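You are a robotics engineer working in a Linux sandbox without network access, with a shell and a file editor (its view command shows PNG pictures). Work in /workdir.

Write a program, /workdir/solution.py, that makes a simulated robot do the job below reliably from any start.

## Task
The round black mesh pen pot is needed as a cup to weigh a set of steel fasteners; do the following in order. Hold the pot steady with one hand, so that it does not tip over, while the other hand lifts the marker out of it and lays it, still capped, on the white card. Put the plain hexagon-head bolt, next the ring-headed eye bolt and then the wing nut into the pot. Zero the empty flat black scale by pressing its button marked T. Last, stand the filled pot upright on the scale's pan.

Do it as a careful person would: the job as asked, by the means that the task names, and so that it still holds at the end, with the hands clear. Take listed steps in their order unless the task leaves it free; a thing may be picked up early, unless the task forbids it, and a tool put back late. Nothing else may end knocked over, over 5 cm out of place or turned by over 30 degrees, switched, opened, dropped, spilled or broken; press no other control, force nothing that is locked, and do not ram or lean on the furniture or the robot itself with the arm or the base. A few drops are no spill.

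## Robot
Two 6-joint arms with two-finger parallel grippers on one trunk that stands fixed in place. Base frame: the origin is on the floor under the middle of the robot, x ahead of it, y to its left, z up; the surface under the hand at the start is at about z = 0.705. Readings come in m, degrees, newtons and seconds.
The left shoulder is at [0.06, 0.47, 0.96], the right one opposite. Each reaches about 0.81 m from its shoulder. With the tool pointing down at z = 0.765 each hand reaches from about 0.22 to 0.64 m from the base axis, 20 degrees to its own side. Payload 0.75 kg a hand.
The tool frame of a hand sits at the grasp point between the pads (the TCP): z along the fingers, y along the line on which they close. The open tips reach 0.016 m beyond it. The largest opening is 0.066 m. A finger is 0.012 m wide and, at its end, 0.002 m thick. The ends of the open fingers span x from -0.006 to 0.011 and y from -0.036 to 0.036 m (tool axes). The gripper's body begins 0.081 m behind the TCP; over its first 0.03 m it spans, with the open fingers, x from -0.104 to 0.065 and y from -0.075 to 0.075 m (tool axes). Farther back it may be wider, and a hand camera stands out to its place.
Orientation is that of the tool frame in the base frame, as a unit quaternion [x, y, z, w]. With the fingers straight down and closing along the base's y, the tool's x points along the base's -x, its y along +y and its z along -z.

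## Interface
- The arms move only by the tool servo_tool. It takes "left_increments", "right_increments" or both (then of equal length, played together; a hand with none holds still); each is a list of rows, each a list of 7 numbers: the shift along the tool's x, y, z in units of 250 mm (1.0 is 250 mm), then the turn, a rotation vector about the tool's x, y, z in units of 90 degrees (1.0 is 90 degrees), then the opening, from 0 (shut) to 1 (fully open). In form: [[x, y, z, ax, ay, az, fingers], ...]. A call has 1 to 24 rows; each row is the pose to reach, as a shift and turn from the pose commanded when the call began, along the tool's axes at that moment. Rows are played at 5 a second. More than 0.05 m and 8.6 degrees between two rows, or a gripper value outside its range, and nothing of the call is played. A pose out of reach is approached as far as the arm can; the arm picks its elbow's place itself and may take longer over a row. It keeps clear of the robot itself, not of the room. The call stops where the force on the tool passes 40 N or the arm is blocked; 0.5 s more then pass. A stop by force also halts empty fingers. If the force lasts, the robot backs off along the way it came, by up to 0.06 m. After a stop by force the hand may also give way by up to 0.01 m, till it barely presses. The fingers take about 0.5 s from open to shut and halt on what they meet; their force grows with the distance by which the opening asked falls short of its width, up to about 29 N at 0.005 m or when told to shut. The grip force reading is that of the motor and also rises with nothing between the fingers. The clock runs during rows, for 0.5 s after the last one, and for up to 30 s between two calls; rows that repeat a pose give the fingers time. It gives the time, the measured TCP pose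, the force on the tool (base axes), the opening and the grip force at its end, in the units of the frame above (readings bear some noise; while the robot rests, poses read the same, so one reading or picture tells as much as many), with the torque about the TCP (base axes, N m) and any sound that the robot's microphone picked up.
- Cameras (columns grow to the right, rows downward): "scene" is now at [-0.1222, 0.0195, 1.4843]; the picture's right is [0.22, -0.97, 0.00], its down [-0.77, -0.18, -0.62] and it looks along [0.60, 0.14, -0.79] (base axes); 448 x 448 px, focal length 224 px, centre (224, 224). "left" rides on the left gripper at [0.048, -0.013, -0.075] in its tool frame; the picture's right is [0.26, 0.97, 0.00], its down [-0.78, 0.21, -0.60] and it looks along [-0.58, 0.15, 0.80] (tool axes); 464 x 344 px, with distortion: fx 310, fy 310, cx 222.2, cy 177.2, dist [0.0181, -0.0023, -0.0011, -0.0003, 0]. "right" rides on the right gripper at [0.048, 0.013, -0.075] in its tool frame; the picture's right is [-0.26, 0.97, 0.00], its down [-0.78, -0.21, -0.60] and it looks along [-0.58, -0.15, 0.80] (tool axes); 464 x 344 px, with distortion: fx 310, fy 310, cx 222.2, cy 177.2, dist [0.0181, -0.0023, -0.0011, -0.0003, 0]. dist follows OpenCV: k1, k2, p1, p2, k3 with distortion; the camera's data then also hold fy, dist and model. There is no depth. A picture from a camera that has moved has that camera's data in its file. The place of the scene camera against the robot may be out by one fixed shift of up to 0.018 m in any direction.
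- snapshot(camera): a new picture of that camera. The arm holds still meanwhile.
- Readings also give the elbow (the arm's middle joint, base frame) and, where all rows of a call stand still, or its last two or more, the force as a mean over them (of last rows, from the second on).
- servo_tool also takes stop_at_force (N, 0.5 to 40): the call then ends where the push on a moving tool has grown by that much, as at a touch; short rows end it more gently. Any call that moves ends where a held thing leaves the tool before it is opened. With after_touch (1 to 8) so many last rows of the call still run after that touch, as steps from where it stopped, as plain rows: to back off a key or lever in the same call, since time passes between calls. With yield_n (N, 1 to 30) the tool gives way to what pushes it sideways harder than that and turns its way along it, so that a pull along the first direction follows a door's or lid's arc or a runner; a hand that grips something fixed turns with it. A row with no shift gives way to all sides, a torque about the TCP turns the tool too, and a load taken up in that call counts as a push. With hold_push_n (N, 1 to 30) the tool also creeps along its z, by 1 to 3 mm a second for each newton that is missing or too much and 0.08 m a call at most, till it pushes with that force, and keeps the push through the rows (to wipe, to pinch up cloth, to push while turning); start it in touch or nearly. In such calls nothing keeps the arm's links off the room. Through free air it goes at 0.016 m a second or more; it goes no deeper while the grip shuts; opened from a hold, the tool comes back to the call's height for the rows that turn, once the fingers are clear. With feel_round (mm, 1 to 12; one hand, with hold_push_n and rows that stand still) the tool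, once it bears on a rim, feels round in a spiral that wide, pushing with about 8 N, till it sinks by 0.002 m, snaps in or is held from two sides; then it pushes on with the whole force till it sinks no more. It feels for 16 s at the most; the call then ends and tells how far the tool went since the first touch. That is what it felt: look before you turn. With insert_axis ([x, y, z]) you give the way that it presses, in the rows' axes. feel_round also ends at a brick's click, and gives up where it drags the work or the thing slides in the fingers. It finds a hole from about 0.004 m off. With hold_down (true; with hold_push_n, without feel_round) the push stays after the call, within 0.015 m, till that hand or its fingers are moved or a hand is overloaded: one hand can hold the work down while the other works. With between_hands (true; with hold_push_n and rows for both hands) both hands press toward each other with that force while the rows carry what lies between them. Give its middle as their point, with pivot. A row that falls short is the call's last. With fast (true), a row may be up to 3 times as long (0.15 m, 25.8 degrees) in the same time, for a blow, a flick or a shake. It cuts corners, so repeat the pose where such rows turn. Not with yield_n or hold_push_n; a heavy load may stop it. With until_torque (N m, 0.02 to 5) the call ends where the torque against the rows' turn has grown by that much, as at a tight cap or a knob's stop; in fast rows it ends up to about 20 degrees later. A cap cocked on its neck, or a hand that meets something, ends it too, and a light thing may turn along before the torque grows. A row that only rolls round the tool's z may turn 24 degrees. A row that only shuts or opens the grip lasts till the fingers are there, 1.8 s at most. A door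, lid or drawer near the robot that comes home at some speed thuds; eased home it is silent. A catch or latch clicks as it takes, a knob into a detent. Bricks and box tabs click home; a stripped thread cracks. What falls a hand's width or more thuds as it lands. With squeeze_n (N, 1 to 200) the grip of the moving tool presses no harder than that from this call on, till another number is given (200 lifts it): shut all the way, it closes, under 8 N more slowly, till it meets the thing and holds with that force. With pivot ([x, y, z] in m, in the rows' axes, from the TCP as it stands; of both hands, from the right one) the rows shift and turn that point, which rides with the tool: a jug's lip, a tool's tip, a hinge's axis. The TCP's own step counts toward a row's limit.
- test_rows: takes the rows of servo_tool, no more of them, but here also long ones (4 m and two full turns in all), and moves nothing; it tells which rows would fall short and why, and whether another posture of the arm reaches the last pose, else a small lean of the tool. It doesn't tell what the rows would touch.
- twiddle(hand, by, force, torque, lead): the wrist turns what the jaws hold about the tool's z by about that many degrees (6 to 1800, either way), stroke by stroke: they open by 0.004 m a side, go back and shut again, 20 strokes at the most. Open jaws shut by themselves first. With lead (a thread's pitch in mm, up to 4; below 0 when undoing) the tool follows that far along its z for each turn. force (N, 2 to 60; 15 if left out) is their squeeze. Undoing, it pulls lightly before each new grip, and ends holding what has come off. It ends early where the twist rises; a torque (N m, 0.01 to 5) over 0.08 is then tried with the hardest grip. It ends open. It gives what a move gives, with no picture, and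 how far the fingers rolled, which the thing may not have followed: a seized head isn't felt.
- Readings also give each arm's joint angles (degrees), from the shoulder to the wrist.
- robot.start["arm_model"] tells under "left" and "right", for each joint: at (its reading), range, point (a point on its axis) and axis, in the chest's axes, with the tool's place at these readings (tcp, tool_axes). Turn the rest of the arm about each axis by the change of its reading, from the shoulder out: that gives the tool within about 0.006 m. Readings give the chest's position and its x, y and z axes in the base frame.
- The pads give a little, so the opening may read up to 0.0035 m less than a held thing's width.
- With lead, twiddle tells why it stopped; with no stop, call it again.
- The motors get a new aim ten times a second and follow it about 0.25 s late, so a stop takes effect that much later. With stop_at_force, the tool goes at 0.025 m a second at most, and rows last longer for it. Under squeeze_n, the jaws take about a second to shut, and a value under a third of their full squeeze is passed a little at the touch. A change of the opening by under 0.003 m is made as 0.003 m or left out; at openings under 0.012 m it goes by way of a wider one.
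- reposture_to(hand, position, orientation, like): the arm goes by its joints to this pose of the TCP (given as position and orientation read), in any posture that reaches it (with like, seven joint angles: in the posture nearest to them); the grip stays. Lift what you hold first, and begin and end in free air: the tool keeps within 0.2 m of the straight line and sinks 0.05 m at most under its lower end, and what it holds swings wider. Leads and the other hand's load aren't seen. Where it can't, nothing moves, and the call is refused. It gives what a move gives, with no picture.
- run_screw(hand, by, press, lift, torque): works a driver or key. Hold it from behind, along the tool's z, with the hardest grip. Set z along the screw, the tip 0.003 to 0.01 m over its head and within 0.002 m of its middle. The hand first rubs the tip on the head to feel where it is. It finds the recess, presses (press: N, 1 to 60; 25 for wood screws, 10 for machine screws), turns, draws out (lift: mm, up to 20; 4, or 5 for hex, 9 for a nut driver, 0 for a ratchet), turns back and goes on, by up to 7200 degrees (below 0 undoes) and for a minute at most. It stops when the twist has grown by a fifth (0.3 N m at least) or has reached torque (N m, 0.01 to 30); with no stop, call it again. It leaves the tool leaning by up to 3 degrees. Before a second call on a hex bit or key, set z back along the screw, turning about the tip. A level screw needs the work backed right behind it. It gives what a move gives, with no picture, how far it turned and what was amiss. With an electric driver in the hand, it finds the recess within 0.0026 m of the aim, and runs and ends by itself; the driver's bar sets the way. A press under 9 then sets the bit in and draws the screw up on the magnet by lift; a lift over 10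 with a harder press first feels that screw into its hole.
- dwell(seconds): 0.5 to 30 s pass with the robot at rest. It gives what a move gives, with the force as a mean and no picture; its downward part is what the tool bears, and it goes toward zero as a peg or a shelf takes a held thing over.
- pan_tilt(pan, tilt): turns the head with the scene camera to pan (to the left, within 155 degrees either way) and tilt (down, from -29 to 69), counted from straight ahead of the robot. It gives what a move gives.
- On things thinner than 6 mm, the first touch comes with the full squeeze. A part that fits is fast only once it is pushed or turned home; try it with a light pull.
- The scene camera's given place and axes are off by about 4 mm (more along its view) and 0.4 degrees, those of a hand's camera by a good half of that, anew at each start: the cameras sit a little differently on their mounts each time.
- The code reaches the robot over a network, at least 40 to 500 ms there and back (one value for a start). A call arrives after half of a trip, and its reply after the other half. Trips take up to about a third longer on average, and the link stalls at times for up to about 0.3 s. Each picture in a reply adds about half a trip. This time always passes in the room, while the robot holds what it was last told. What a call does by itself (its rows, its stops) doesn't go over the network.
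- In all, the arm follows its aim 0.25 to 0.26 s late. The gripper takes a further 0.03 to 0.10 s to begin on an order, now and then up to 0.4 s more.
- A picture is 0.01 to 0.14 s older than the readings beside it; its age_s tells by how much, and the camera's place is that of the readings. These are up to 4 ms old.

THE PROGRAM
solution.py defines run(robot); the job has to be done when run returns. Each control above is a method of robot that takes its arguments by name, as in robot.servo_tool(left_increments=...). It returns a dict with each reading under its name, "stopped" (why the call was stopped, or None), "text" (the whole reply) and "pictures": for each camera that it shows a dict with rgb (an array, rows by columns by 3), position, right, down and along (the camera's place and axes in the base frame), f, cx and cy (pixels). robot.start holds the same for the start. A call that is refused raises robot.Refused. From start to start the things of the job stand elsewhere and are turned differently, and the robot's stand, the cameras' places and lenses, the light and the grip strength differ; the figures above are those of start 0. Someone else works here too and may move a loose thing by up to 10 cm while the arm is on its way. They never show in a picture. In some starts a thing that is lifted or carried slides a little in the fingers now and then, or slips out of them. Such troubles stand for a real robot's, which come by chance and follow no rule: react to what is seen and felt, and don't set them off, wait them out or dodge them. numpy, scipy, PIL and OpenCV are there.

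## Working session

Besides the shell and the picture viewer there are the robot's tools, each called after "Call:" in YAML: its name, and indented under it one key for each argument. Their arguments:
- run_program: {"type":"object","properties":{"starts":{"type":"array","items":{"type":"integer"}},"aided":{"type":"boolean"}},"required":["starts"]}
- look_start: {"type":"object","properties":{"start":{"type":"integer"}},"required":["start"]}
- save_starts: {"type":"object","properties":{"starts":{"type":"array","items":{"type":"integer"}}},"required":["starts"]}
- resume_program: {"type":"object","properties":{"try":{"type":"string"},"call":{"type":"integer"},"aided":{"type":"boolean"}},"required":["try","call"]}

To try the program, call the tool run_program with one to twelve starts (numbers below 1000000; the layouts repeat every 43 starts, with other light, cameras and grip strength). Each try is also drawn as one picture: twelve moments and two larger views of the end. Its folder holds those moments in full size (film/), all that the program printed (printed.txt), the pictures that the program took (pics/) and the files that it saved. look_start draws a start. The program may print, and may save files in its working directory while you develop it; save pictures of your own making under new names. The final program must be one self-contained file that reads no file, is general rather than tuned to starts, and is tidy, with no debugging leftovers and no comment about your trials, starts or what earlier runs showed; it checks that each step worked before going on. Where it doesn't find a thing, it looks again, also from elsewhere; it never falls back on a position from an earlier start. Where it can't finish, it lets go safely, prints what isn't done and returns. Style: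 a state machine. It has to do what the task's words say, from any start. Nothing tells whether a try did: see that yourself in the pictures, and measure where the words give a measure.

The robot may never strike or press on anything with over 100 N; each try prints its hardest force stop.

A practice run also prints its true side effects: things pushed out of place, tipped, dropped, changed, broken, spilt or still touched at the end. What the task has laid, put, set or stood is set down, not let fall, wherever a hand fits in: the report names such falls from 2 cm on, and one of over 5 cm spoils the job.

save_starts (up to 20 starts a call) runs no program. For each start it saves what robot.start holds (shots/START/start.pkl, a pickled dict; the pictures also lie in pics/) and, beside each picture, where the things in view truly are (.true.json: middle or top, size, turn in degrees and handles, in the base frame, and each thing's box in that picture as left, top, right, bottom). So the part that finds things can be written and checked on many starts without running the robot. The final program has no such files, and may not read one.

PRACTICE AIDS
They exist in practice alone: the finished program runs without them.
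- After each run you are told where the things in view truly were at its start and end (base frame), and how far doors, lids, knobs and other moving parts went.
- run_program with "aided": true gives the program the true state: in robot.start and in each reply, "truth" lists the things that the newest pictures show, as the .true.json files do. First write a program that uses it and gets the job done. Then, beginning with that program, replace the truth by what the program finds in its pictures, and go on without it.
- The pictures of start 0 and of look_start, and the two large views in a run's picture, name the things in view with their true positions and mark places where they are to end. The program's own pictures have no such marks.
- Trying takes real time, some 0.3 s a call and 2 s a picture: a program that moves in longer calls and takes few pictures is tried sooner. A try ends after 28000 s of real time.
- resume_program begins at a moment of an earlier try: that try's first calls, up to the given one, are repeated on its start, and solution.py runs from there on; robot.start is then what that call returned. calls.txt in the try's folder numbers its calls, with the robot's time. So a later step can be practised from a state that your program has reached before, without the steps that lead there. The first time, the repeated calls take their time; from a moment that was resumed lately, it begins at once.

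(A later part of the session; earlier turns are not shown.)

```bash
cd /workdir; cat parts/p1_geometry* parts/p2_views*
```

```text
"""Weigh three steel fasteners in a mesh pen pot, with two soft arms and their cameras.

The program is a state machine (see Job). It first calibrates each arm and its camera against the
things on the table, then looks again before every grip and checks every step by sight or by feel.
Lengths are in metres, angles in radians, places in the base frame.
"""
import itertools
from collections import Counter, namedtuple
from contextlib import suppress
from enum import Enum

import cv2
import numpy as np
from scipy.ndimage import distance_transform_edt, gaussian_filter, map_coordinates
from scipy.optimize import least_squares
from scipy.signal import fftconvolve
from scipy.spatial.transform import Rotation

DEG = np.pi / 180
UP = np.array([0.0, 0.0, 1.0])
SIDES = ("left", "right")

# ---------------------------------------------------------------------------------------------
# Sizes of the things and of the robot
# ---------------------------------------------------------------------------------------------

TABLE = 0.705
POT_RADIUS, POT_INSIDE, POT_HEIGHT, POT_FLOOR = 0.040, 0.036, 0.098, 0.003
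SCALE_HALF, SCALE_HEIGHT = (0.110, 0.085), 0.018   # the scale's x runs from its display to its back
DISPLAY_AT, DISPLAY_HALF = (-0.086, 0.0), (0.013, 0.031)
BUTTON_AT, BUTTON_HEIGHT = (-0.086, -0.055), 0.021
PAN_AT = (0.018, 0.0)
CARD_HALF, CARD_HEIGHT = (0.0635, 0.038), 0.002
MARKER_LENGTH, MARKER_RADIUS, LABEL_END = 0.136, 0.009, 0.110

SHOULDER = {"left": np.array([0.06, 0.47, 0.96]), "right": np.array([0.06, -0.47, 0.96])}
UPPER_ARM, UPPER_BEND, FOREARM, HAND = 0.30584, 0.19579, 0.3, 0.1997
JOINT_LOW = np.array([-96, -60, 27, -160, 14, -165]) * DEG   # clear of the stops, of the
JOINT_HIGH = np.array([96, 66, 165, 160, 121, 165]) * DEG    # straight elbow and straight wrist
STRETCHED = 48 * DEG   # with the elbow straighter than this, friction alone can read as a hard push
DECK_FRONT, DECK_TOP = 0.185, 0.835
FULL_OPENING, TIP = 0.066, 0.016

# A shut finger, section by section along the tool's z: z, x from, x to, y from, y to.
FINGER = np.array([[0.016, -0.002, 0.0085, 0.000, 0.003],
                   [0.004, -0.006, 0.011, 0.001, 0.008],
                   [-0.008, -0.010, 0.013, 0.002, 0.013],
                   [-0.020, -0.015, 0.0155, 0.003, 0.018],
                   [-0.032, -0.020, 0.018, 0.004, 0.022],
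                   [-0.048, -0.027, 0.023, 0.005, 0.027],
                   [-0.060, -0.034, 0.034, 0.005, 0.029],
                   [-0.079, -0.036, 0.036, 0.005, 0.029]])
FINGER_END = np.array([0.003, 0.0, TIP])
# Edges of a fully open finger that stand out in its own camera's picture: from, to, toward the free side.
FINGER_EDGES = np.array([[(-0.0025, 0.0334, 0.0131), (-0.0131, 0.0362, -0.0164), (-1, -1, 0)],
                         [(0.0062, 0.0331, 0.0160), (0.0004, 0.0331, 0.0160), (0, -1, 0)],
                         [(0.0087, 0.0372, 0.0131), (0.0124, 0.0452, -0.0056), (1, 0, 1)]])
# The gripper's body as boxes in the tool frame: rail, upper mount, camera, wrist.
BODY = np.array([[[-0.040, -0.078, -0.135], [0.040, 0.078, -0.079]],
                 [[-0.106, -0.030, -0.150], [-0.040, 0.030, -0.079]],
                 [[0.030, -0.028, -0.098], [0.066, 0.028, -0.068]],
                 [[-0.045, -0.035, -0.225], [0.035, 0.035, -0.135]]])
LINK_RADIUS = 0.04
CAMERA_AT = {"left": np.array([0.048, -0.013, -0.075]), "right": np.array([0.048, 0.013, -0.075])}


# ---------------------------------------------------------------------------------------------
# Geometry; the functions take single values or whole arrays of candidates
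# ---------------------------------------------------------------------------------------------

def unit(v):
    v = np.asarray(v, float)
    return v / np.maximum(np.linalg.norm(v, axis=-1, keepdims=True), 1e-12)


def dot(a, b):
    return (a * b).sum(-1)


def level_distance(a, b=0.0):
    return np.linalg.norm((a - b)[..., :2], axis=-1)


def heading(angle):
    return np.stack([np.cos(angle), np.sin(angle), np.zeros_like(angle, float)], -1)


def turn(axis, angle):
    """Rotation matrices about the x (0), y (1) or z (2) axis."""
    angle = np.asarray(angle, float)
    i, j = (axis + 1) % 3, (axis + 2) % 3
    R = np.zeros(angle.shape + (3, 3))
    R[..., axis, axis] = 1
    R[..., i, i] = R[..., j, j] = np.cos(angle)
    R[..., j, i] = np.sin(angle)
    R[..., i, j] = -np.sin(angle)
    return R


def spin(vector):
    return Rotation.from_rotvec(vector).as_matrix()


def spin_of(R):
    return Rotation.from_matrix(R).as_rotvec()


def flip(R):
    return np.swapaxes(R, -1, -2)


def apply(R, v):
    return np.einsum("...ij,...j->...i", R, v)


def place(p, R, points):
    """Points given in the frames (p, R), in the base frame."""
    return points @ flip(R) + np.asarray(p)[..., None, :]


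def tool_frame(z, y):
    """Tool axes with the fingers along z, closing as nearly along y as that allows."""
    z = unit(z)
    y = unit(y - z * dot(y, z)[..., None])
    return np.stack([np.cross(y, z), y, z], -1)


def choices(*values):
    """Every combination of the values, as one array for each of them."""
    return [a.ravel() for a in np.meshgrid(*values, indexing="ij")]


def pointing_down(yaw, lean, azimuth):
    """Tool axes with the fingers down, turned by yaw and then leant about a level axis."""
    return spin(lean[:, None] * heading(azimuth)) @ turn(2, yaw) @ np.diag([-1.0, 1.0, -1.0])


def arm_points(side, q):
    """Elbow, wrist, TCP and tool axes at the joint angles q."""
    q = np.moveaxis(np.asarray(q, float), -1, 0)
    waist = turn(2, q[0])
    elbow = SHOULDER[side] + UPPER_ARM * (waist @ turn(1, q[1] + UPPER_BEND))[..., 2]
    forearm = waist @ turn(1, q[1] + q[2])
    wrist = elbow + FOREARM * forearm[..., 2]
    R = forearm @ turn(2, q[3]) @ turn(1, q[4]) @ turn(2, q[5])
    return elbow, wrist, wrist + HAND * R[..., 2], R


def forward(side, q):
    return arm_points(side, q)[2:]


def inverse(side, p, R):
    """Joint angles for a tool pose, with the elbow up; out of reach they stretch toward it."""
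    w = p - HAND * R[..., 2] - SHOULDER[side]
    bend = np.arccos(np.clip((dot(w, w) - UPPER_ARM ** 2 - FOREARM ** 2) / (2 * UPPER_ARM * FOREARM), -1, 1))
    waist = np.arctan2(w[..., 1], w[..., 0])
    upper = (np.arctan2(np.hypot(w[..., 0], w[..., 1]), w[..., 2])
             - np.arctan2(FOREARM * np.sin(bend), UPPER_ARM + FOREARM * np.cos(bend)))
    M = flip(turn(2, waist) @ turn(1, upper + bend)) @ R
    return np.stack([waist, upper - UPPER_BEND, bend + UPPER_BEND, np.arctan2(M[..., 1, 2], M[..., 0, 2]),
                     np.arccos(np.clip(M[..., 2, 2], -1, 1)), np.arctan2(M[..., 2, 1], -M[..., 2, 0])], -1)


def joint_margin(q):
    return np.minimum(q - JOINT_LOW, JOINT_HIGH - q).min(-1)


def shoulder_distances(points):
    return np.array([level_distance(points, SHOULDER[side]) for side in SIDES])


def finger_corners(opening):
    """Corners of both fingers' sections in the tool frame: finger, section, corner, xyz."""
    return np.array([[[(x, sign * (y + opening / 2), s[0]) for x in s[1:3] for y in s[3:5]] for s in FINGER]
                     for sign in (-1, 1)])


def finger_points(opening):
    """Points that cover both fingers closely, in the tool frame."""
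    corners = finger_corners(opening)
    corners = np.concatenate([corners, (corners[:, :, :2] + corners[:, :, 2:]) / 2], 2)
    return np.concatenate([corners, (corners[:, 1:] + corners[:, :-1]) / 2], 1).reshape(-1, 3)


def box_surface(low, high, spacing):
    axes = [np.linspace(a, b, int(np.ceil((b - a) / spacing)) + 1) for a, b in zip(low, high)]
    points = np.stack(choices(*axes), -1)
    return points[(np.isclose(points, low) | np.isclose(points, high)).any(1)]


BODY_POINTS = np.vstack([box_surface(low, high, 0.03) for low, high in BODY])


def hand_points(opening):
    return np.vstack([finger_corners(opening).reshape(-1, 3), BODY_POINTS])


# Obstacles are functions that give the distance from points to their surface.

def box(p, R, low, high):
    middle, half = (np.add(low, high)) / 2, np.subtract(high, low) / 2

    def distance(points):
        d = np.abs((points - p) @ R - middle) - half
        return np.linalg.norm(np.maximum(d, 0), axis=-1) + np.minimum(d.max(-1), 0)
    return distance


def capsule(a, b, radius):
    def distance(points):
        along = np.clip((points - a) @ (b - a) / ((b - a) @ (b - a)), 0, 1)
        return np.linalg.norm(points - a - along[..., None] * (b - a), axis=-1) - radius
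    return distance


def tube(foot, inner, outer, height):
    def distance(points):
        r = level_distance(points, foot)
        aside, above = np.maximum(r - outer, inner - r), points[..., 2] - foot[2] - height
        return np.hypot(np.maximum(aside, 0), np.maximum(above, 0)) + np.minimum(np.maximum(aside, above), 0)
    return distance


def table_top(points):
    return points[..., 2] - TABLE


DECK = box(np.zeros(3), np.eye(3), (-0.3, -0.62, 0.7), (DECK_FRONT, 0.62, DECK_TOP))


def arm_obstacles(side, q, opening):
    elbow, wrist, p, R = arm_points(side, q)
    corners = finger_corners(opening)
    fingers = [corners[:, i:j + 1].reshape(-1, 3) for i, j in ((0, 2), (2, 4), (4, 7))]
    return ([box(p, R, low, high) for low, high in BODY] + [box(p, R, f.min(0), f.max(0)) for f in fingers]
            + [capsule(SHOULDER[side], elbow, LINK_RADIUS), capsule(elbow, wrist, LINK_RADIUS)])


def gap(points, obstacles):
    """The least distance between each set of points and the obstacles."""
    return np.min([obstacle(points).min(-1) for obstacle in obstacles], axis=0)


def arm_gap(side, q, points, obstacles):
    """The least distance between the obstacles and the forearm with the given points of the hand."""
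    elbow, wrist, p, R = arm_points(side, q)
    forearm = elbow[..., None, :] + np.linspace(0, 1, 7)[:, None] * (wrist - elbow)[..., None, :]
    return np.minimum(gap(place(p, R, points), obstacles), gap(forearm, obstacles) - LINK_RADIUS)


def shortfall(value, wanted):
    """A cost that is 0 where the value is as large as wanted and 1 where it is 0."""
    return np.maximum(1 - value / wanted, 0) ** 2


# ---------------------------------------------------------------------------------------------
# Pictures
# ---------------------------------------------------------------------------------------------

class Camera:
    """What has been learnt of the errors in a camera's given place.

    A hand's camera is off by the offsets of its arm's joints and by a shift and a turn on its
    mount. The scene camera has only the latter.
    """

    def __init__(self, name):
        self.name = name
        self.errors = np.zeros(12)
        self.calibrated = False
        on_hand = name in SIDES
        self.spread = np.repeat([2.5 * DEG, 0.0025, 0.3 * DEG] if on_hand else [1, 0.012, 0.5 * DEG], [6, 3, 3])


class View:
    """A picture with its camera's place. Pixels that show the robot itself are marked blind."""

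    def __init__(self, camera, picture, arms):
        self.camera = camera
        self.rgb = np.asarray(picture["rgb"])
        self.size = np.array(self.rgb.shape[1::-1])
        self.focal = np.array([picture["f"], picture.get("fy", picture["f"])], float)
        self.centre = np.array([picture["cx"], picture["cy"]], float)
        self.dist = np.asarray(picture.get("dist", np.zeros(5)), float)
        axes = np.array([picture["right"], picture["down"], picture["along"]], float).T
        self.given = np.asarray(picture["position"], float), Rotation.from_matrix(axes).as_matrix()
        own = arms.get(camera.name)
        if own:
            p, R = own.read_pose()
            self.q, self.opening = inverse(own.side, p, R), own.width
            self.mount = (self.given[0] - p) @ R, R.T @ self.given[1]
        self.blind = self._robot_mask(arms)
        grey = self.rgb.astype(np.float32).mean(2)
        level = np.percentile(grey[~self.blind] if (~self.blind).sum() > 100 else grey, 75)
        self.shade = np.sqrt(grey / max(level, 40.0)).astype(np.float32)
        smooth = cv2.GaussianBlur(self.shade, (0, 0), 0.8)
        self.slope = [cv2.Sobel(smooth, -1, *order) / 8 for order in ((1, 0), (0, 1))]

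    def pose(self, errors=None):
        """The camera's true place and axes, by the given errors or by those learnt so far."""
        e = self.camera.errors if errors is None else errors
        if self.camera.name not in SIDES:
            return self.given[0] + e[6:9], self.given[1] @ spin(e[9:])
        p, R = forward(self.camera.name, self.q + e[:6])
        return p + R @ (self.mount[0] + e[6:9]), R @ self.mount[1] @ spin(e[9:])

    def project(self, points, pose=None):
        p, R = pose or self.pose()
        local = (points - p) @ R
        depth = np.maximum(local[..., 2], 1e-4)
        x, y = local[..., 0] / depth, local[..., 1] / depth
        k1, k2, p1, p2 = self.dist[:4]
        r2 = np.minimum(x * x + y * y, 3.0)
        gain = 1 + k1 * r2 + k2 * r2 * r2
        return self.centre + self.focal * np.stack([x * gain + 2 * p1 * x * y + p2 * (r2 + 2 * x * x),
                                                    y * gain + 2 * p2 * x * y + p1 * (r2 + 2 * y * y)], -1)

    def pixel_size(self, point):
        p, R = self.pose()
        return max((point - p) @ R[:, 2], 0.02) / self.focal[0]

    def clear(self, pixels):
        """Which pixels lie in the picture and off the robot."""
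        inside = ((pixels >= 1) & (pixels <= self.size - 2)).all(-1)
        i = np.round(np.clip(pixels, 0, self.size - 1)).astype(int)
        return inside & ~self.blind[i[..., 1], i[..., 0]]

    def sees(self, points):
        return self.clear(self.project(points))

    def plan(self, image, grid, z):
        """The image as seen from above on the level z, and where it is valid."""
        pixels = np.clip(self.project(grid.points(z)), -9, 999).astype(np.float32)
        top = cv2.remap(image, pixels[..., 0], pixels[..., 1], cv2.INTER_LINEAR, borderMode=cv2.BORDER_REPLICATE)
        return top, self.clear(pixels)

    def cover(self, solids, border):
        """The pixels that convex solids cover, with a border of so many pixels."""
        mask = np.zeros(self.rgb.shape[:2], np.uint8)
        p, R = self.pose()
        for solid in solids:
            local = (solid - p) @ R
            local = local[local[:, 2] > 0.002]
            if len(local) > 2:
                pixels = self.centre + self.focal * local[:, :2] / local[:, 2:]
                cv2.fillConvexPoly(mask, cv2.convexHull(np.round(pixels).astype(np.int32)), 1)
        return cv2.dilate(mask, disc(border)) > 0

    def _robot_mask(self, arms):
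        solids = [box_surface((0.0, -0.62, DECK_TOP - 0.02), (DECK_FRONT, 0.62, DECK_TOP), 0.05)]
        for arm in arms.values():
            elbow, wrist, p, R = arm_points(arm.side, arm.q)
            solids += finger_solids(p, R, arm.width) + [place(p, R, arm.load)]
            if arm.side != self.camera.name:
                ball = box_surface([-0.03] * 3, [0.03] * 3, 0.06)
                solids += [place(p, R, box_surface(low, high, 0.2)) for low, high in BODY]
                solids += [np.vstack([a + ball, b + ball]) for a, b in ((SHOULDER[arm.side], elbow), (elbow, wrist))]
        return self.cover(solids, 3 if self.camera.name not in SIDES else 7 if self.camera.calibrated else 18)


def finger_solids(p, R, opening):
    return [place(p, R, finger[i:i + 2].reshape(-1, 3))
            for finger in finger_corners(opening) for i in range(len(FINGER) - 1)]


def disc(radius):
    return cv2.getStructuringElement(cv2.MORPH_ELLIPSE, (2 * int(radius) + 1,) * 2)


class Grid:
    """Square cells over a part of the table; rows run along x and columns along y."""

    def __init__(self, low, high, cell):
        self.low, self.cell = np.asarray(low, float)[:2], cell
        self.shape = tuple(np.ceil((np.asarray(high)[:2] - self.low) / cell).astype(int) + 1)

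    @classmethod
    def around(cls, point, half, cell):
        return cls(point[:2] - half, point[:2] + half, cell)

    def points(self, z):
        x, y = np.meshgrid(*[self.low[k] + self.cell * np.arange(self.shape[k]) for k in (0, 1)], indexing="ij")
        return np.stack([x, y, np.full_like(x, z)], -1)

    def at(self, index):
        return self.low + self.cell * np.asarray(index, float)


WORK_AREA = (0.16, -0.50), (0.78, 0.50)


def in_work_area(p):
    return ((p[..., :2] > WORK_AREA[0]) & (p[..., :2] < WORK_AREA[1])).all(-1)


def sample(image, pixels):
    return map_coordinates(image, [pixels[..., 1], pixels[..., 0]], order=1, mode="nearest")


def find_edges(view, points, tangents, bright, reach, pose=None, image=None):
    """Look across each model edge for the steepest rise in brightness toward its bright side.

    Gives which edges were in sight, which were found, the pixels found and the directions across.
    """
    pixels = view.project(points, pose)
    along = view.project(points + 1e-3 * tangents, pose) - pixels
    across = unit(along[:, ::-1] * (1, -1))
    across *= np.where(dot(view.project(points + 1e-3 * bright, pose) - pixels, across) < 0, -1, 1)[:, None]
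    steps = np.arange(-reach, reach + 0.1, 0.25)
    track = pixels[:, None] + steps[:, None] * across[:, None]
    slope = view.slope if image is None else image
    rise = sample(slope[0], track) * across[:, :1] + sample(slope[1], track) * across[:, 1:]
    beyond = sample(view.shade, track + 2 * across[:, None]) if image is None else 1.0
    best = (rise * np.minimum(beyond, 1.0) ** 2).argmax(1)
    seen = view.clear(track[:, ::4]).all(1) if image is None else np.ones(len(points), bool)
    found = seen & (rise.max(1) > 0.008) & (best > 0) & (best < len(steps) - 1)
    return seen, found, pixels + steps[best][:, None] * across, across


# ---------------------------------------------------------------------------------------------
# The scale, the card and the pot, found by their outlines
# ---------------------------------------------------------------------------------------------

class Thing:
    """Where a thing stands: the middle of its foot and its turn about the vertical."""

    def __init__(self, name, xy, yaw, score=1.0, level=TABLE):
        self.name, self.p, self.score = name, np.array([xy[0], xy[1], level]), score
        self.yaw = 0.0 if name == "pot" else float(yaw)
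        self.whole = True   # whether all of it was in sight

    @property
    def axes(self):
        return turn(2, self.yaw)

    def point(self, x, y, z=0.0):
        return self.p + self.axes @ (x, y, z)

    def shift_from(self, other):
        return np.linalg.norm(self.p - other.p)


def rectangle(middle, half, z, corner, spacing):
    """Points along the straight sides of a rectangle, with their outward normals."""
    points, normals = [], []
    for axis, sign in itertools.product((0, 1), (-1, 1)):
        span = half[1 - axis] - corner
        for t in np.linspace(-span, span, int(2 * span / spacing) + 1):
            normal = sign * np.eye(3)[axis]
            points.append(np.array([*middle, z]) + normal * half[axis] + t * np.eye(3)[1 - axis])
            normals.append(normal)
    return np.array(points), np.array(normals)


def ring(radius, z, count=48):
    normals = heading(np.linspace(0, 2 * np.pi, count, endpoint=False))
    return radius * normals + z * UP, normals


def outline(points, normals, brighter, facing):
    """One level outline. brighter: 1 outside, -1 inside. facing: 1 or -1 if it shows only on the
    side toward or away from the camera, 0 if all round."""
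    return {"points": points, "normals": normals, "brighter": brighter, "facing": facing}


OUTLINES = {
    "scale": [outline(*rectangle((0, 0), SCALE_HALF, SCALE_HEIGHT, 0.022, 0.007), 1, -1),
              outline(*rectangle(DISPLAY_AT, DISPLAY_HALF, SCALE_HEIGHT, 0.003, 0.004), -1, 0)],
    "card": [outline(*rectangle((0, 0), CARD_HALF, CARD_HEIGHT, 0.004, 0.006), -1, 0)],
    "pot": [outline(*ring(POT_RADIUS, POT_HEIGHT), 1, -1), outline(*ring(POT_RADIUS, 0.0), 1, 1)],
    "marker": [outline(*rectangle((0, 0), (MARKER_LENGTH / 2, MARKER_RADIUS), 0.01, 0.002, 0.005), 1, 0)],
}
SEARCH_TURNS = {"scale": 360, "card": 180, "marker": 180, "pot": 1}


def outline_guesses(view, name, near=None, count=3):
    """The best few places for a thing, by how the picture's edges agree with its outlines."""
    cell, level = 0.003, TABLE if near is None or name != "pot" else near[2]
    grid = Grid(np.subtract(WORK_AREA[0], 0.1), np.add(WORK_AREA[1], 0.1), cell) if near is None \
        else Grid.around(near, 0.27 if name == "scale" else 0.2, cell)
    blur = cv2.GaussianBlur(view.shade, (0, 0), 0.5 if view.camera.name not in SIDES else 1.2)
    fields = []
    for part in OUTLINES[name]:
        top, valid = view.plan(blur, grid, level + part["points"][0, 2])
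        top = cv2.GaussianBlur(top, (0, 0), 0.8)
        slope = cv2.Sobel(top, -1, 0, 1) / 8 + 1j * cv2.Sobel(top, -1, 1, 0) / 8
        weak = 0.006 if name == "card" else 0.03
        fields.append(np.fft.fft2(slope / (np.abs(slope) + weak) * valid))
    best, best_yaw = np.full(grid.shape, -np.inf), np.zeros(grid.shape)
    for yaw in np.arange(0, SEARCH_TURNS[name], 4) * DEG:
        score = 0
        for part, field in zip(OUTLINES[name], fields):
            cells = np.round(place(np.zeros(3), turn(2, yaw), part["points"])[:, :2] / cell).astype(int)
            normals = part["normals"] @ turn(2, yaw).T * part["brighter"] / len(cells)
            kernel = np.zeros(grid.shape, np.complex64)
            np.add.at(kernel, (cells[:, 0], cells[:, 1]), normals[:, 0] + 1j * normals[:, 1])
            agreement = np.fft.ifft2(field * np.conj(np.fft.fft2(kernel))).real.astype(np.float32)
            if name == "pot" and not view.camera.calibrated:
                agreement = cv2.dilate(agreement, np.ones((3, 3), np.uint8))
            score = score + agreement / len(fields)
        best_yaw[score > best] = yaw
        best = np.maximum(best, score)
    guesses = []
    for _ in range(count):
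        i = np.unravel_index(best.argmax(), grid.shape)
        guesses.append(Thing(name, grid.at(i), best_yaw[i], best[i], level))
        best[max(i[0] - 8, 0):i[0] + 9, max(i[1] - 8, 0):i[1] + 9] = -np.inf
    return guesses


class Sighting:
    """A thing's outlines fitted to the edges of one picture."""

    def __init__(self, view, guess):
        self.view = view
        parts = OUTLINES[guess.name]
        points, normals = (np.vstack([part[key] for part in parts]) for key in ("points", "normals"))
        counts = [len(part["points"]) for part in parts]
        brighter, facing = (np.repeat([part[key] for part in parts], counts) for key in ("brighter", "facing"))
        eye = view.pose()
        toward = dot(unit(eye[0] - place(guess.p, guess.axes, points)), normals @ guess.axes.T)
        shown = (facing == 0) | (facing * toward > 0.02)
        # Before calibration the thing may seem to float or lean, so the fit leaves that free.
        loose = not view.camera.calibrated and view.camera.name in SIDES
        spread = np.array([1, 1, 0.012, 0.05, 0.05, 1] if loose else [0.02, 0.02, 0.0005, 0.003, 0.003, 1])
        spread[5] = 1e-4 if guess.name == "pot" else 1
        x = np.zeros(6)

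        def posed(x):
            return guess.p + x[:3], spin(x[3:]) @ guess.axes

        def misses(x):
            return dot(view.project(place(*posed(x), points[found]), eye) - pixels[found], across[found])

        rough = 0.005 / view.pixel_size(guess.p)
        for reach in (rough + 3 + 2 * loose, rough / 2 + 2.5, 2.5):
            p, R = posed(x)
            seen, found, pixels, across = find_edges(view, place(p, R, points), np.cross(UP, normals) @ R.T,
                                                     normals @ R.T * brighter[:, None], round(reach), eye)
            seen, found = seen & shown, found & shown
            x = least_squares(lambda x: np.r_[misses(x), x / spread], x, loss="cauchy", x_scale=0.01, max_nfev=25).x
        found[found] = np.abs(misses(x)) < max(1.2, 0.0008 / view.pixel_size(guess.p))
        self.points, self.pixels, self.across = points[found], pixels[found], across[found]
        self.thing = Thing(guess.name, guess.p + x[:3], guess.yaw + x[5], guess.score, guess.p[2])
        self.in_sight = int(seen.sum())
        splits = np.cumsum(counts)[:-1]
        self.counts = [int(f.sum()) for f in np.split(found, splits)]
        self.shares = [count / max(s.sum(), 6) for count, s in zip(self.counts, np.split(seen, splits))]
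        self.support = 2 * found.sum() - seen.sum()
        self.darker_side = np.median(sample(view.shade, self.pixels - 3 * self.across)) if found.any() else 0.0
        spans = normals[found, :2]
        self.firmness = np.linalg.eigvalsh(spans.T @ spans)[0] if found.any() else 0.0

    @property
    def convincing(self):
        """Whether enough of the outline was found to tell the thing's place."""
        share = self.shares[0] if self.thing.name == "scale" else sum(self.counts) / max(self.in_sight, 1)
        marks = share, sum(self.counts), self.firmness, self.darker_side
        return in_work_area(self.thing.p) and np.all(np.greater_equal(marks, CONVINCING[self.thing.name]))

    def agrees(self, expected):
        """Whether the little that is in sight fits the expected place."""
        return sum(self.counts) >= max(6, 0.6 * self.in_sight + 1) and self.thing.shift_from(expected) < 0.008

    @property
    def shows_display(self):
        return self.thing.name == "scale" and self.shares[1] >= 0.75 and self.counts[1] >= 15


# The least share and number of outline points found, their spread of directions, and the shade beside them.
CONVINCING = {"scale": (0.7, 35, 8, 0), "card": (0.85, 30, 6, 0.72), "pot": (0.75, 18, 4, 0)}


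def sight(view, name, expected=None, reach=0.15):
    """The best sighting of a thing in a picture, within reach of where it is expected, or None."""
    guesses = [expected] if expected else []
    for guess in outline_guesses(view, name, expected and expected.p):
        if not expected or guess.shift_from(expected) < reach:
            guesses += [guess] + [Thing(name, guess.p, guess.yaw + np.pi)] * (name == "scale")
    sightings = [s for s in (Sighting(view, guess) for guess in guesses) if s.convincing]
    return max(sightings, key=lambda s: s.support, default=None)


def pot_on_scale(view, pan):
    """On the scale the pot is dark against dark. It is found by the fine round lines of its rim."""
    grid = Grid.around(pan, 0.13, 0.001)
    top, valid = view.plan(view.shade, grid, pan[2] + POT_HEIGHT)
    fine = cv2.GaussianBlur(top, (0, 0), 0.6) - cv2.GaussianBlur(top, (0, 0), 2.0)
    slope = cv2.Sobel(fine, -1, 0, 1) + 1j * cv2.Sobel(fine, -1, 1, 0)
    lines = gaussian_filter(slope ** 2, 1.0) / (gaussian_filter(np.abs(slope) ** 2, 1.0) + 0.02 ** 2) * valid
    spokes = (grid.points(0.0) - pan) @ (1, 1j, 0)
    rim = (np.abs(np.abs(spokes) - POT_RADIUS + 0.001) < 0.002) * np.exp(2j * np.angle(spokes))
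    score = fftconvolve(lines, np.conj(rim), "same").real / np.abs(rim).sum()
    i = np.unravel_index(score.argmax(), score.shape)
    return Thing("pot", grid.at(i), 0.0, score[i], pan[2])
```

```bash
cd /workdir; cat parts/p3_* parts/p4a_* parts/p4b_* parts/p5a_*
```

```text
# ---------------------------------------------------------------------------------------------
# Calibration
# ---------------------------------------------------------------------------------------------

class FingerMarks:
    """Where a hand's camera sees the edges of its own open fingers; this ties it to the tool."""

    def __init__(self, views):
        self.view = views[0]
        lightest = cv2.GaussianBlur(np.percentile([view.shade for view in views], 80, axis=0), (0, 0), 0.8)
        slope = [cv2.Sobel(lightest, -1, *order) / 8 for order in ((1, 0), (0, 1))]
        edges = np.repeat(np.vstack([FINGER_EDGES, FINGER_EDGES * (1, -1, 1)]), 8, axis=0)
        tangents = edges[:, 1] - edges[:, 0]
        points = edges[:, 0] + np.resize(np.linspace(0, 1, 8), len(edges))[:, None] * tangents
        errors = np.zeros(12)
        for reach in (22, 10, 4):
            _, found, pixels, across = find_edges(self.view, points, unit(tangents), unit(edges[:, 2]), reach,
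                                                  self.mount(errors), slope)
            self.points, self.pixels, self.across = points[found], pixels[found], across[found]
            errors[6:9] = least_squares(lambda x: np.r_[self.misses(np.r_[np.zeros(6), x, np.zeros(3)]), x / 0.005],
                                        errors[6:9], loss="cauchy", f_scale=reach / 4, x_scale=0.001).x

    def mount(self, errors):
        return self.view.mount[0] + errors[6:9], self.view.mount[1] @ spin(errors[9:])

    def misses(self, errors):
        return dot(self.view.project(self.points, self.mount(errors)) - self.pixels, self.across)


def calibrate(cameras, sightings, finger_marks):
    """Find the errors of arms and cameras, and the things' places, that best explain all sightings.

    Sets the cameras' errors. Gives the things and the sightings that agree with them.
    """
    firsts = {}
    for sighting in sorted(sightings, key=lambda s: not s.shows_display):
        firsts.setdefault(sighting.thing.name, sighting.thing)
    spread = np.r_[np.concatenate([camera.spread for camera in cameras.values()]), [0.1, 0.1, 1.0] * len(firsts)]

    def unpack(x):
        errors, moves = np.split(x * spread, [12 * len(cameras)])
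        return (dict(zip(cameras, errors.reshape(-1, 12))),
                {name: Thing(name, first.p[:2] + move[:2], first.yaw + move[2])
                 for (name, first), move in zip(firsts.items(), moves.reshape(-1, 3))})

    def misses(sighting, errors, things):
        thing, view = things[sighting.thing.name], sighting.view
        yaw = thing.yaw + np.pi * round((sighting.thing.yaw - firsts[thing.name].yaw) / np.pi)
        points = place(thing.p, turn(2, yaw), sighting.points)
        return dot(view.project(points, view.pose(errors[view.camera.name])) - sighting.pixels, sighting.across)

    def residuals(x):
        errors, things = unpack(x)
        groups = [misses(s, errors, things) for s in sightings]
        groups += [2 * marks.misses(errors[side]) for side, marks in finger_marks.items()]
        return np.concatenate([group / (0.7 * np.sqrt(max(len(group), 6) / 6)) for group in groups] + [x])

    x = np.zeros(len(spread))
    for softness in (4.0, 1.0, 0.5):
        x = least_squares(residuals, x, loss="cauchy", f_scale=softness, max_nfev=12, ftol=1e-4).x
        limit = 10 * softness
        sightings = [s for s in sightings if np.sqrt(np.mean(misses(s, *unpack(x)) ** 2)) < limit]
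    errors, things = unpack(x)
    for name, camera in cameras.items():
        camera.errors = errors[name]
    return {s.thing.name: things[s.thing.name] for s in sightings}, sightings

# ---------------------------------------------------------------------------------------------
# Small things that lie on the table, found by their silhouettes
# ---------------------------------------------------------------------------------------------

def rod(a, b, radius, sides=8):
    """Corners of a round bar from a to b."""
    frame = tool_frame(np.subtract(b, a), np.array([0.0, 0.6, 0.8]))
    circle = ring(radius, 0.0, sides)[0] @ frame.T
    return np.vstack([circle + a, circle + b])


def wing(sign):
    edge = np.array([(0.005, 0.002), (0.012, 0.006), (0.019, 0.013), (0.018, 0.018), (0.014, 0.019), (0.005, 0.009)])
    return np.array([(sign * x, y, z) for x, z in edge for y in (-0.0015, 0.0015)])


EYE = ring(0.012, 0.004, 10)[0] + (-0.0265, 0, 0)
# Each shape is a list of convex solids; x runs from a bolt's head to its tip.
SHAPES = {
    "bolt": [rod((-0.029, 0, 0.0085), (-0.022, 0, 0.0085), 0.009), rod((-0.022, 0, 0.008), (0.029, 0, 0.005), 0.005)],
    "eye bolt": [rod(a, b, 0.004, 6) for a, b in zip(EYE, np.roll(EYE, 1, 0))]
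                + [rod((-0.013, 0, 0.004), (0.0425, 0, 0.004), 0.004)],
    "wing nut": [rod((0, 0, 0), (0, 0, 0.009), 0.0065), wing(-1), wing(1)],
    "marker": [rod((x, 0, MARKER_RADIUS), (x + MARKER_LENGTH / 4, 0, MARKER_RADIUS), MARKER_RADIUS)
               for x in MARKER_LENGTH * np.arange(-2, 2) / 4],
}
FASTENERS = ("bolt", "eye bolt", "wing nut")
SHAPE_LEVEL = 0.006


def silhouette(name, yaw, slant, cell):
    """A shape as seen along a slanting ray, on the level SHAPE_LEVEL, in cells around its middle."""
    half = int((np.abs(np.vstack(SHAPES[name])).max() + 0.014 * np.linalg.norm(slant)) / cell) + 3
    image = np.zeros((4 * half + 2,) * 2, np.uint8)
    for solid in SHAPES[name]:
        points = solid @ turn(2, yaw).T
        cells = (points[:, :2] + (points[:, 2:] - SHAPE_LEVEL) * slant) / cell + half
        cv2.fillConvexPoly(image, cv2.convexHull(np.round(16 * cells[:, ::-1] + 4).astype(np.int32)), 255, shift=3)
    return cv2.resize(image, None, fx=0.5, fy=0.5, interpolation=cv2.INTER_AREA).astype(np.float32) / 255


class Oddness:
    """How far each cell of a picture's plan view differs from the bare table round it, from 0 to 1.

    Steel is lighter, darker and bluer than the table. Pixels marked hidden show other known things.
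    """

    def __init__(self, view, grid, hidden):
        self.grid, self.eye = grid, view.pose()[0]
        logs = np.log(cv2.GaussianBlur(view.rgb.astype(np.float32), (0, 0), 0.5) + 8)
        layers = [45 * logs.mean(2), 200 * (logs[..., 2] - logs[..., 0]) + 128, 200 * view.shade, 255 * hidden]
        top, valid = view.plan(np.dstack(layers).astype(np.float32), grid, TABLE + SHAPE_LEVEL)
        usual = cv2.medianBlur(np.clip(top[..., :3] + 0.5, 0, 255).astype(np.uint8), 31)
        light = (top[..., 0] - usual[..., 0]) / 45
        blue = (cv2.GaussianBlur(top[..., 1], (0, 0), 0.8) - usual[..., 1]) / 200
        dark = cv2.morphologyEx((top[..., 2] < 115).astype(np.uint8), cv2.MORPH_OPEN, disc(7))
        valid &= (cv2.dilate(dark, disc(4)) == 0) & (top[..., 3] < 1) & (usual[..., 2] > 125)
        odd = np.clip(np.hypot(light / 0.2, np.maximum(blue, 0) / 0.06) - 0.4, 0, 1)
        front_edge = cv2.morphologyEx((odd > 0.5).astype(np.uint8), cv2.MORPH_OPEN, np.ones((1, 101)))
        front_edge[grid.points(0.0)[..., 0] > DECK_FRONT + 0.02] = 0
        self.valid = valid & (cv2.dilate(front_edge, disc(2)) == 0)
        self.odd = odd * self.valid
        self.glints = (blue > 0.025) & (top[..., 2] > 150) & self.valid

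    def slant(self, xy):
        return (xy - self.eye[:2]) / (self.eye[2] - TABLE)

    def match(self, name, turns, chosen, least_shown=0.8):
        """The place and turn in which a shape best covers the chosen odd cells; its score is the overlap."""
        rows, columns = np.nonzero(chosen)
        low = np.maximum((rows.min() - 20, columns.min() - 20), 0)
        part = np.s_[low[0]:rows.max() + 20, low[1]:columns.max() + 20]
        odd, valid = (self.odd * chosen)[part].astype(np.float32), self.valid[part].astype(np.float32)
        slant = self.slant(self.grid.at((rows.mean(), columns.mean())))

        def fit(yaw):
            shape = silhouette(name, yaw, slant, self.grid.cell)
            common, shown = (cv2.filter2D(image, -1, shape, borderType=cv2.BORDER_CONSTANT) for image in (odd, valid))
            overlap = 2 * common / (odd.sum() + np.maximum(shown, least_shown * shape.sum()))
            i = np.unravel_index(overlap.argmax(), overlap.shape)
            return Thing(name, self.grid.at(low + i), yaw, overlap[i])

        rough = max(map(fit, turns), key=lambda thing: thing.score)
        return max(map(fit, rough.yaw + np.arange(-8, 9, 2) * DEG), key=lambda thing: thing.score)

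    def blobs(self):
        """Patches of odd cells that have a fastener's size and glint."""
        patches = cv2.dilate((cv2.GaussianBlur(self.odd, (0, 0), 1.2) > 0.6).astype(np.uint8), disc(3))
        count, labels, stats, middles = cv2.connectedComponentsWithStats(patches)
        for label in range(1, count):
            if (200 < stats[label, 4] < 2600 and stats[label, 2:4].max() < 115
                    and np.linalg.norm(self.slant(self.grid.at(middles[label][::-1]))) < 1.2
                    and self.glints[labels == label].sum() >= 6):
                yield labels == label

    def fasteners(self):
        found = []
        for blob in self.blobs():
            around = (cv2.dilate(blob.astype(np.uint8), disc(8)) > 0) & ~blob
            bare = (self.valid & (self.odd < 0.3))[around].mean()
            if bare > 0.5:
                found.append(max((self.match(name, np.arange(0, 360, 12) * DEG, blob) for name in FASTENERS),
                                 key=lambda thing: thing.score))
                found[-1].whole = self.valid[blob].all() and bare > 0.7
        return found

    def follow(self, fastener):
        """The best match for a fastener near its known place; None if that place is out of sight."""
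        shape = silhouette(fastener.name, fastener.yaw, self.slant(fastener.p[:2]), self.grid.cell)
        shift = np.round((fastener.p[:2] - self.grid.low) / self.grid.cell - len(shape) // 2)
        cells = cv2.warpAffine(shape, np.c_[np.eye(2), shift[::-1]], self.grid.shape[::-1]) > 0.5
        if self.valid[cells].mean() < 0.5:
            return None
        return self.match(fastener.name, [fastener.yaw], cv2.dilate(cells.astype(np.uint8), disc(10)) > 0, 0.5)


def covered_floor(view, pot):
    """The share of the pot's plain floor that things in it cover, in a picture from above."""
    grid, level = Grid.around(pot.p, POT_INSIDE, 0.001), pot.p[2] + POT_FLOOR + 0.003
    top, valid = view.plan(np.log(view.shade + 0.02), grid, level)
    cells, eye = grid.points(level) - pot.p, view.pose()[0] - pot.p
    at_rim = cells + (eye - cells) * (POT_HEIGHT - cells[..., 2:]) / (eye[2] - cells[..., 2:])
    floor = valid & (np.maximum(level_distance(cells), level_distance(at_rim) - 0.004) < POT_INSIDE - 0.005)
    rough = cv2.morphologyEx(top, cv2.MORPH_GRADIENT, disc(1)) > 0.07
    covered = cv2.morphologyEx(rough.astype(np.uint8), cv2.MORPH_CLOSE, disc(2))[floor]
    return covered.mean() if len(covered) > 2000 else None

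# ---------------------------------------------------------------------------------------------
# The marker, found by its dark silhouette
# ---------------------------------------------------------------------------------------------

class Marker:
    """The marker's upper (or any) end, and the direction from its other end toward that one."""

    def __init__(self, top, axis, score):
        self.top, self.axis, self.score = top, axis, score

    def point(self, depth):
        return self.top - np.multiply.outer(depth, self.axis)

    @property
    def middle(self):
        return self.point(MARKER_LENGTH / 2)

    def moved(self, shift):
        return Marker(self.top + shift, self.axis, self.score)

    def corners(self):
        return np.vstack([rod(*self.point(MARKER_LENGTH * np.array([k, k + 1]) / 4), MARKER_RADIUS) for k in range(4)])

    def obstacle(self):
        return capsule(self.point(0.004), self.point(MARKER_LENGTH - 0.004), MARKER_RADIUS + 0.001)


# The marker's edges: depth from the cap's end, angle round it from the camera's side, and the way
# to the bright side (outward, along the axis). They are its flanks, its end and its stripes.
MARKER_EDGES = np.array(
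    [(depth, angle, 1, 0) for depth in np.r_[3:41:5, 72:106:5] / 1000 for angle in (-90, 90)]
    + [(0, angle, 1, 1) for angle in np.linspace(105, 255, 6)]
    + [(depth, angle, 0, way) for depth, way in ((0.043, -1), (0.0665, 1), (LABEL_END, -1)) for angle in (-45, -15, 15, 45)])


def marker_contrast(views, tops, axes, step):
    """For each supposed marker, the contrast summed along its visible edges, and their length."""
    depth, angle, out, along = MARKER_EDGES.T[..., None]
    total, length = 0, 0
    for view in views:
        pose = view.pose()
        side = np.cross(axes, unit(pose[0] - tops))
        radial = (np.cos(angle * DEG) * np.cross(unit(side), axes)[:, None] + np.sin(angle * DEG) * unit(side)[:, None])
        radial[dot(axes, pose[0] - tops) < 0] *= np.where(depth == 0, -1, 1)
        points = tops[:, None] - depth * axes[:, None] + MARKER_RADIUS * radial
        ray, bright = unit(points - pose[0]), out * radial + along * axes[:, None]
        bright = unit(bright - ray * dot(bright, ray)[..., None])
        outside, inside = (view.project(points + sign * step * bright, pose) for sign in (1, -1))
        shade = cv2.GaussianBlur(view.shade, (0, 0), 0.4 * step / view.pixel_size(tops[0]))
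        light, dark = sample(shade, outside), sample(shade, inside)
        weight = view.clear(outside) * view.clear(inside) * np.where(along.T == 0, np.linalg.norm(side, axis=1)[:, None], 1)
        total = total + (np.clip((light - dark) / (dark + 0.1), -0.2, 0.45) * weight).sum(1)
        length = length + weight.sum(1)
    return total, length


def best_marker(views, poses, trials, spread):
    """The best of the trial values for poses(), improved by a search that narrows step by step."""
    def ranked(trials, step):
        total, length = marker_contrast(views, *poses(trials), step)
        return trials[np.argsort(0.05 * length - total)]

    random = np.random.default_rng(0)
    best = ranked(trials, 0.004)[:8]
    for share, step in ((1.0, 0.003), (0.6, 0.0025), (0.4, 0.002), (0.2, 0.002)):
        best = ranked(np.repeat(best, 40, 0) + share * np.multiply(spread, random.normal(size=(40 * len(best), len(spread)))), step)[:8]
    tops, axes = poses(best[:1])
    total, length = marker_contrast(views, tops, axes, 0.0025)
    return Marker(tops[0], axes[0], total[0] / max(length[0], 20))


def marker_in_pot(views, pot):
    """The marker as it stands on the pot's floor and leans on its rim."""
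    def poses(x):
        foot = np.c_[x[:, :2], np.full(len(x), POT_FLOOR + 0.004)]
        foot[:, :2] *= np.minimum(1, 0.029 / np.maximum(np.linalg.norm(x[:, :2], axis=1), 1e-6))[:, None]
        axis = unit(np.clip(x[:, 3:], 0.022, 0.029) * heading(x[:, 2]) + POT_HEIGHT * UP - foot)
        return pot.p + foot + MARKER_LENGTH * axis, axis

    span = np.linspace(-0.024, 0.024, 7)
    trials = np.stack(choices(span, span, np.arange(0, 360, 6) * DEG, [0.025]), -1)
    return best_marker(views, poses, trials, (0.004, 0.004, 4 * DEG, 0.0015))


def marker_lying(view, near=None):
    """The marker as it lies on the table or the card."""
    def poses(x):
        axis = heading(x[:, 2])
        return np.c_[x[:, :2], np.full(len(x), TABLE + 0.01)] + MARKER_LENGTH / 2 * axis, axis

    trials = [(*guess.point(along, 0)[:2], guess.yaw + half) for guess in outline_guesses(view, "marker", near, 4)
              for half in (0, np.pi) for along in np.arange(-0.03, 0.031, 0.003)]
    marker = best_marker([view], poses, np.array(trials), (0.003, 0.003, 2 * DEG))
    # Its two dark stretches are of one length, but the cap is the darker.
    lines = marker.point(np.add.outer((0.005, 0.072), np.arange(8) / 220))
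    lanes = lines[..., None, :] + np.outer(np.linspace(-0.006, 0.006, 5), np.cross(marker.axis, UP))
    cap, label = np.median(sample(view.shade, view.project(lanes)).min(-1), 1)
    if cap > label:
        marker = Marker(marker.point(LABEL_END), -marker.axis, marker.score)
    score = marker.score if max(cap, label) < 0.7 else 0.0
    return Thing("marker", marker.middle, np.arctan2(marker.axis[1], marker.axis[0]), score)

# ---------------------------------------------------------------------------------------------
# What is known of the table
# ---------------------------------------------------------------------------------------------

class Clutter:
    """Other things on the table: all space that stands on it and was never seen against bare table."""

    def __init__(self):
        self.grid = Grid(np.subtract(WORK_AREA[0], 0.05), np.add(WORK_AREA[1], 0.05), 0.01)
        self.cells = np.stack([self.grid.points(TABLE + 0.005 + 0.01 * k) for k in range(12)], 2)
        self.seen, self.bare = np.zeros((2, *self.cells.shape[:3]), int)
        self.field = np.ones(self.seen.shape)

    def carve(self, view):
        smooth = cv2.medianBlur(view.rgb, 5)
        tint = smooth / np.percentile(smooth[~view.blind], 75, axis=0)
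        bare = tint.min(2) > np.maximum(0.5, 0.78 * tint.max(2))
        pixels = view.project(self.cells)
        seen = view.clear(pixels)
        self.seen += seen
        self.bare += seen & (sample(bare.astype(np.float32), pixels) > 0.5)

    def settle(self, known):
        """Work out the distances, leaving out the space in and near the known obstacles."""
        unclear = self.bare < np.where(self.seen > 4, 2, 1)
        unclear[gap(self.cells[:, :, :1, None], known)[..., 0] < 0.02] = False
        unclear[..., 0] = cv2.morphologyEx(unclear[..., 0].astype(np.uint8), cv2.MORPH_OPEN, np.ones((3, 3)))
        solid = cv2.morphologyEx(np.cumprod(unclear, axis=2, dtype=np.uint8), cv2.MORPH_CLOSE, disc(2))
        solid = np.pad(solid, ((1, 1), (1, 1), (0, 6)))
        field = np.where(solid, 0.5 - distance_transform_edt(solid), distance_transform_edt(solid == 0) - 0.5)
        self.field = 0.01 * field[1:-1, 1:-1]

    def __call__(self, points):
        index = np.moveaxis((points - self.cells[0, 0, 0]) / 0.01, -1, 0)
        return map_coordinates(self.field, index, order=1, mode="nearest")


TALLEST = 0.14   # how high the table counts as taken before it has been surveyed
SURE = 0.7       # the score from which a fastener that is all in sight is taken for what it looks like


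class Bench:
    """The latest places of the things, the clues to the fasteners, and what has not been seen yet."""

    def __init__(self):
        self.things = {}       # what stands or lies on the table, by name
        self.marker = None     # the marker while it stands in the pot
        self.clues = []
        self.potted = []
        self.clutter = Clutter()
        self.grid = Grid(*WORK_AREA, 0.02)
        self.unseen = np.ones(self.grid.shape)

    def obstacle(self, name):
        thing = self.things[name]
        if name == "pot":
            return tube(thing.p, -1.0, POT_RADIUS, POT_HEIGHT)
        half = {"scale": (*SCALE_HALF, SCALE_HEIGHT), "card": (*CARD_HALF, CARD_HEIGHT)}.get(name)
        half = half or np.abs(np.vstack(SHAPES[name])).max(0)
        return box(thing.p, thing.axes, np.negative(half), half)

    def obstacles(self, without=()):
        if not self.things:
            return [lambda points: points[..., 2] - TABLE - TALLEST]
        found = [self.obstacle(name) for name in self.things if name not in ("card", *without)]
        return found + ([self.marker.obstacle()] if self.marker and "marker" not in without else [])

    def hidden(self, view):
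        """The pixels in which known things could be taken for a fastener."""
        solids = [self.marker.corners()] if self.marker else []
        if marker := self.things.get("marker"):
            solids.append(place(marker.p, marker.axes, np.vstack(SHAPES["marker"])))
        if pot := self.things.get("pot"):
            solids.append(rod(pot.p, pot.p + POT_HEIGHT * UP, POT_RADIUS + 0.002, 16))
        if scale := self.things.get("scale"):
            corners = np.stack(choices((-1, 1), (-1, 1), (0, 1)), -1) * (*SCALE_HALF, BUTTON_HEIGHT)
            solids.append(place(scale.p, scale.axes, corners))
        if card := self.things.get("card"):
            corners = place(card.p, card.axes, np.stack(choices((-1, 1), (-1, 1), 0), -1) * (*CARD_HALF, 0) * 0.93)
            solids += [rod(corner, corner + CARD_HEIGHT * UP, 0.014) for corner in corners]
        return view.cover(solids, 3)

    def take_in(self, view):
        """Learn what a picture tells of clutter and fasteners. Gives the fasteners that it seems to show."""
        self.clutter.carve(view)
        self.clutter.settle([DECK] + [self.obstacle(name) for name in ("pot", "scale") if name in self.things])
        if view.camera.name not in SIDES:
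            return []
        hidden, eye = self.hidden(view), view.pose()[0]
        cells = self.grid.points(TABLE)
        pixels = view.project(cells[..., None, :] + ring(0.03, 0.0, 6)[0])
        shown = (view.clear(pixels) & (sample(hidden.astype(np.float32), pixels) == 0)).all(-1)
        self.unseen[shown & (unit(eye - cells)[..., 2] > 0.68)] *= 0.1
        found = sorted(Oddness(view, Grid(*WORK_AREA, 0.001), hidden).fasteners(), key=lambda thing: thing.score)
        self.clues += found
        found = [thing for thing in found if thing.score >= SURE and thing.name not in self.potted]
        self.things.update({thing.name: thing for thing in found if thing.whole})
        return found

    def taken(self, clue, name):
        """Whether something other than the named fastener is known to lie in the place of a clue."""
        others = [self.obstacle(other) for other in (*FASTENERS, "marker") if other != name and other in self.things]
        return gap(clue.point(0, 0, 0.005)[None], others + [self.clutter]) < 0.004

    def on_card(self, clue):
        return "card" in self.things and self.obstacle("card")(clue.p) < 0.005

    def clue(self, name, visited, least, centre, radius):
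        """The likeliest place of a fastener by what has been seen, if it ranks high enough; it is given once."""
        def rank(clue):
            looks = sum(level_distance(clue.p, place) < 0.03 for place in visited)
            if looks > 2 * (clue.name == name) or self.taken(clue, name):
                return 0.0
            return (clue.score + 0.2 * (clue.name == name) - 0.3 * self.on_card(clue)
                    - 0.05 * level_distance(clue.p, centre) / radius)

        ranking = [clue for clue in self.clues if rank(clue) >= least]
        clue = self.things.get(name) or max(ranking, key=rank, default=None)
        if clue:
            self.forget(clue, name)
        return clue

    def agreed_place(self, glimpses):
        """Where a fastener that is never all in sight lies, if three or more glimpses of it agree."""
        glimpses = [glimpse for glimpse in glimpses if not self.taken(glimpse, glimpse.name) and not self.on_card(glimpse)]
        groups = [[other for other in glimpses if other.shift_from(glimpse) < 0.01] for glimpse in glimpses]
        group = max(groups, key=len, default=[])
        return max(group, key=lambda glimpse: glimpse.score) if len(group) >= 3 else None

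    def forget(self, thing, name):
        self.things.pop(name, None)
        self.clues = [clue for clue in self.clues if clue.shift_from(thing) > 0.03]

    def doubt(self, centre, radius):
        """The table round this place has to be seen anew."""
        self.unseen[level_distance(self.grid.points(TABLE), centre) < radius] = 1.0

    def next_to_search(self, centre, radius):
        """The middle of the part of the table that is likeliest to show something new."""
        cells = self.grid.points(TABLE)
        near = np.exp(-(level_distance(cells, centre) / radius) ** 2 / 2)
        free = np.where(self.clutter(cells + 0.005 * UP) > 0, 1.0, 0.2)
        usable = (shoulder_distances(cells).min(0) < 0.76) & (cells[..., 0] > DECK_FRONT + 0.02)
        weights = gaussian_filter(self.unseen * near * free * usable, 2.0)
        best = np.unravel_index(weights.argmax(), weights.shape)
        self.unseen[np.linalg.norm(cells - cells[best], axis=-1) < 0.07] *= 0.4
        return cells[best]

    def places_for_pot(self, count=4):
        """Free places on the table, well apart from each other, that both hands reach best."""
        cells = self.grid.points(TABLE).reshape(-1, 3)
        small = [self.obstacle(name) for name in self.things if name in FASTENERS]
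        large = [self.obstacle(name) for name in self.things if name not in ("pot", *FASTENERS)] + [self.clutter]
        room = gap(cells[:, None] + 0.005 * UP, large) - POT_RADIUS
        cost = np.where((room > 0.02) & (cells[:, 0] > DECK_FRONT + 0.11), shortfall(room, 0.06), np.inf)
        cost += 12 * shoulder_distances(cells).max(0) + 3 * np.linalg.norm(cells - self.things["pot"].p, axis=-1)
        if small:
            room = gap(cells[:, None], small) - POT_RADIUS
            cost += np.where(room > 0.03, 6 * shortfall(room, 0.12), np.inf)
        places = []
        while len(places) < count and np.isfinite(cost).any():
            places.append(cells[cost.argmin()])
            cost[np.linalg.norm(cells - places[-1], axis=-1) < 0.05] = np.inf
        return places
```

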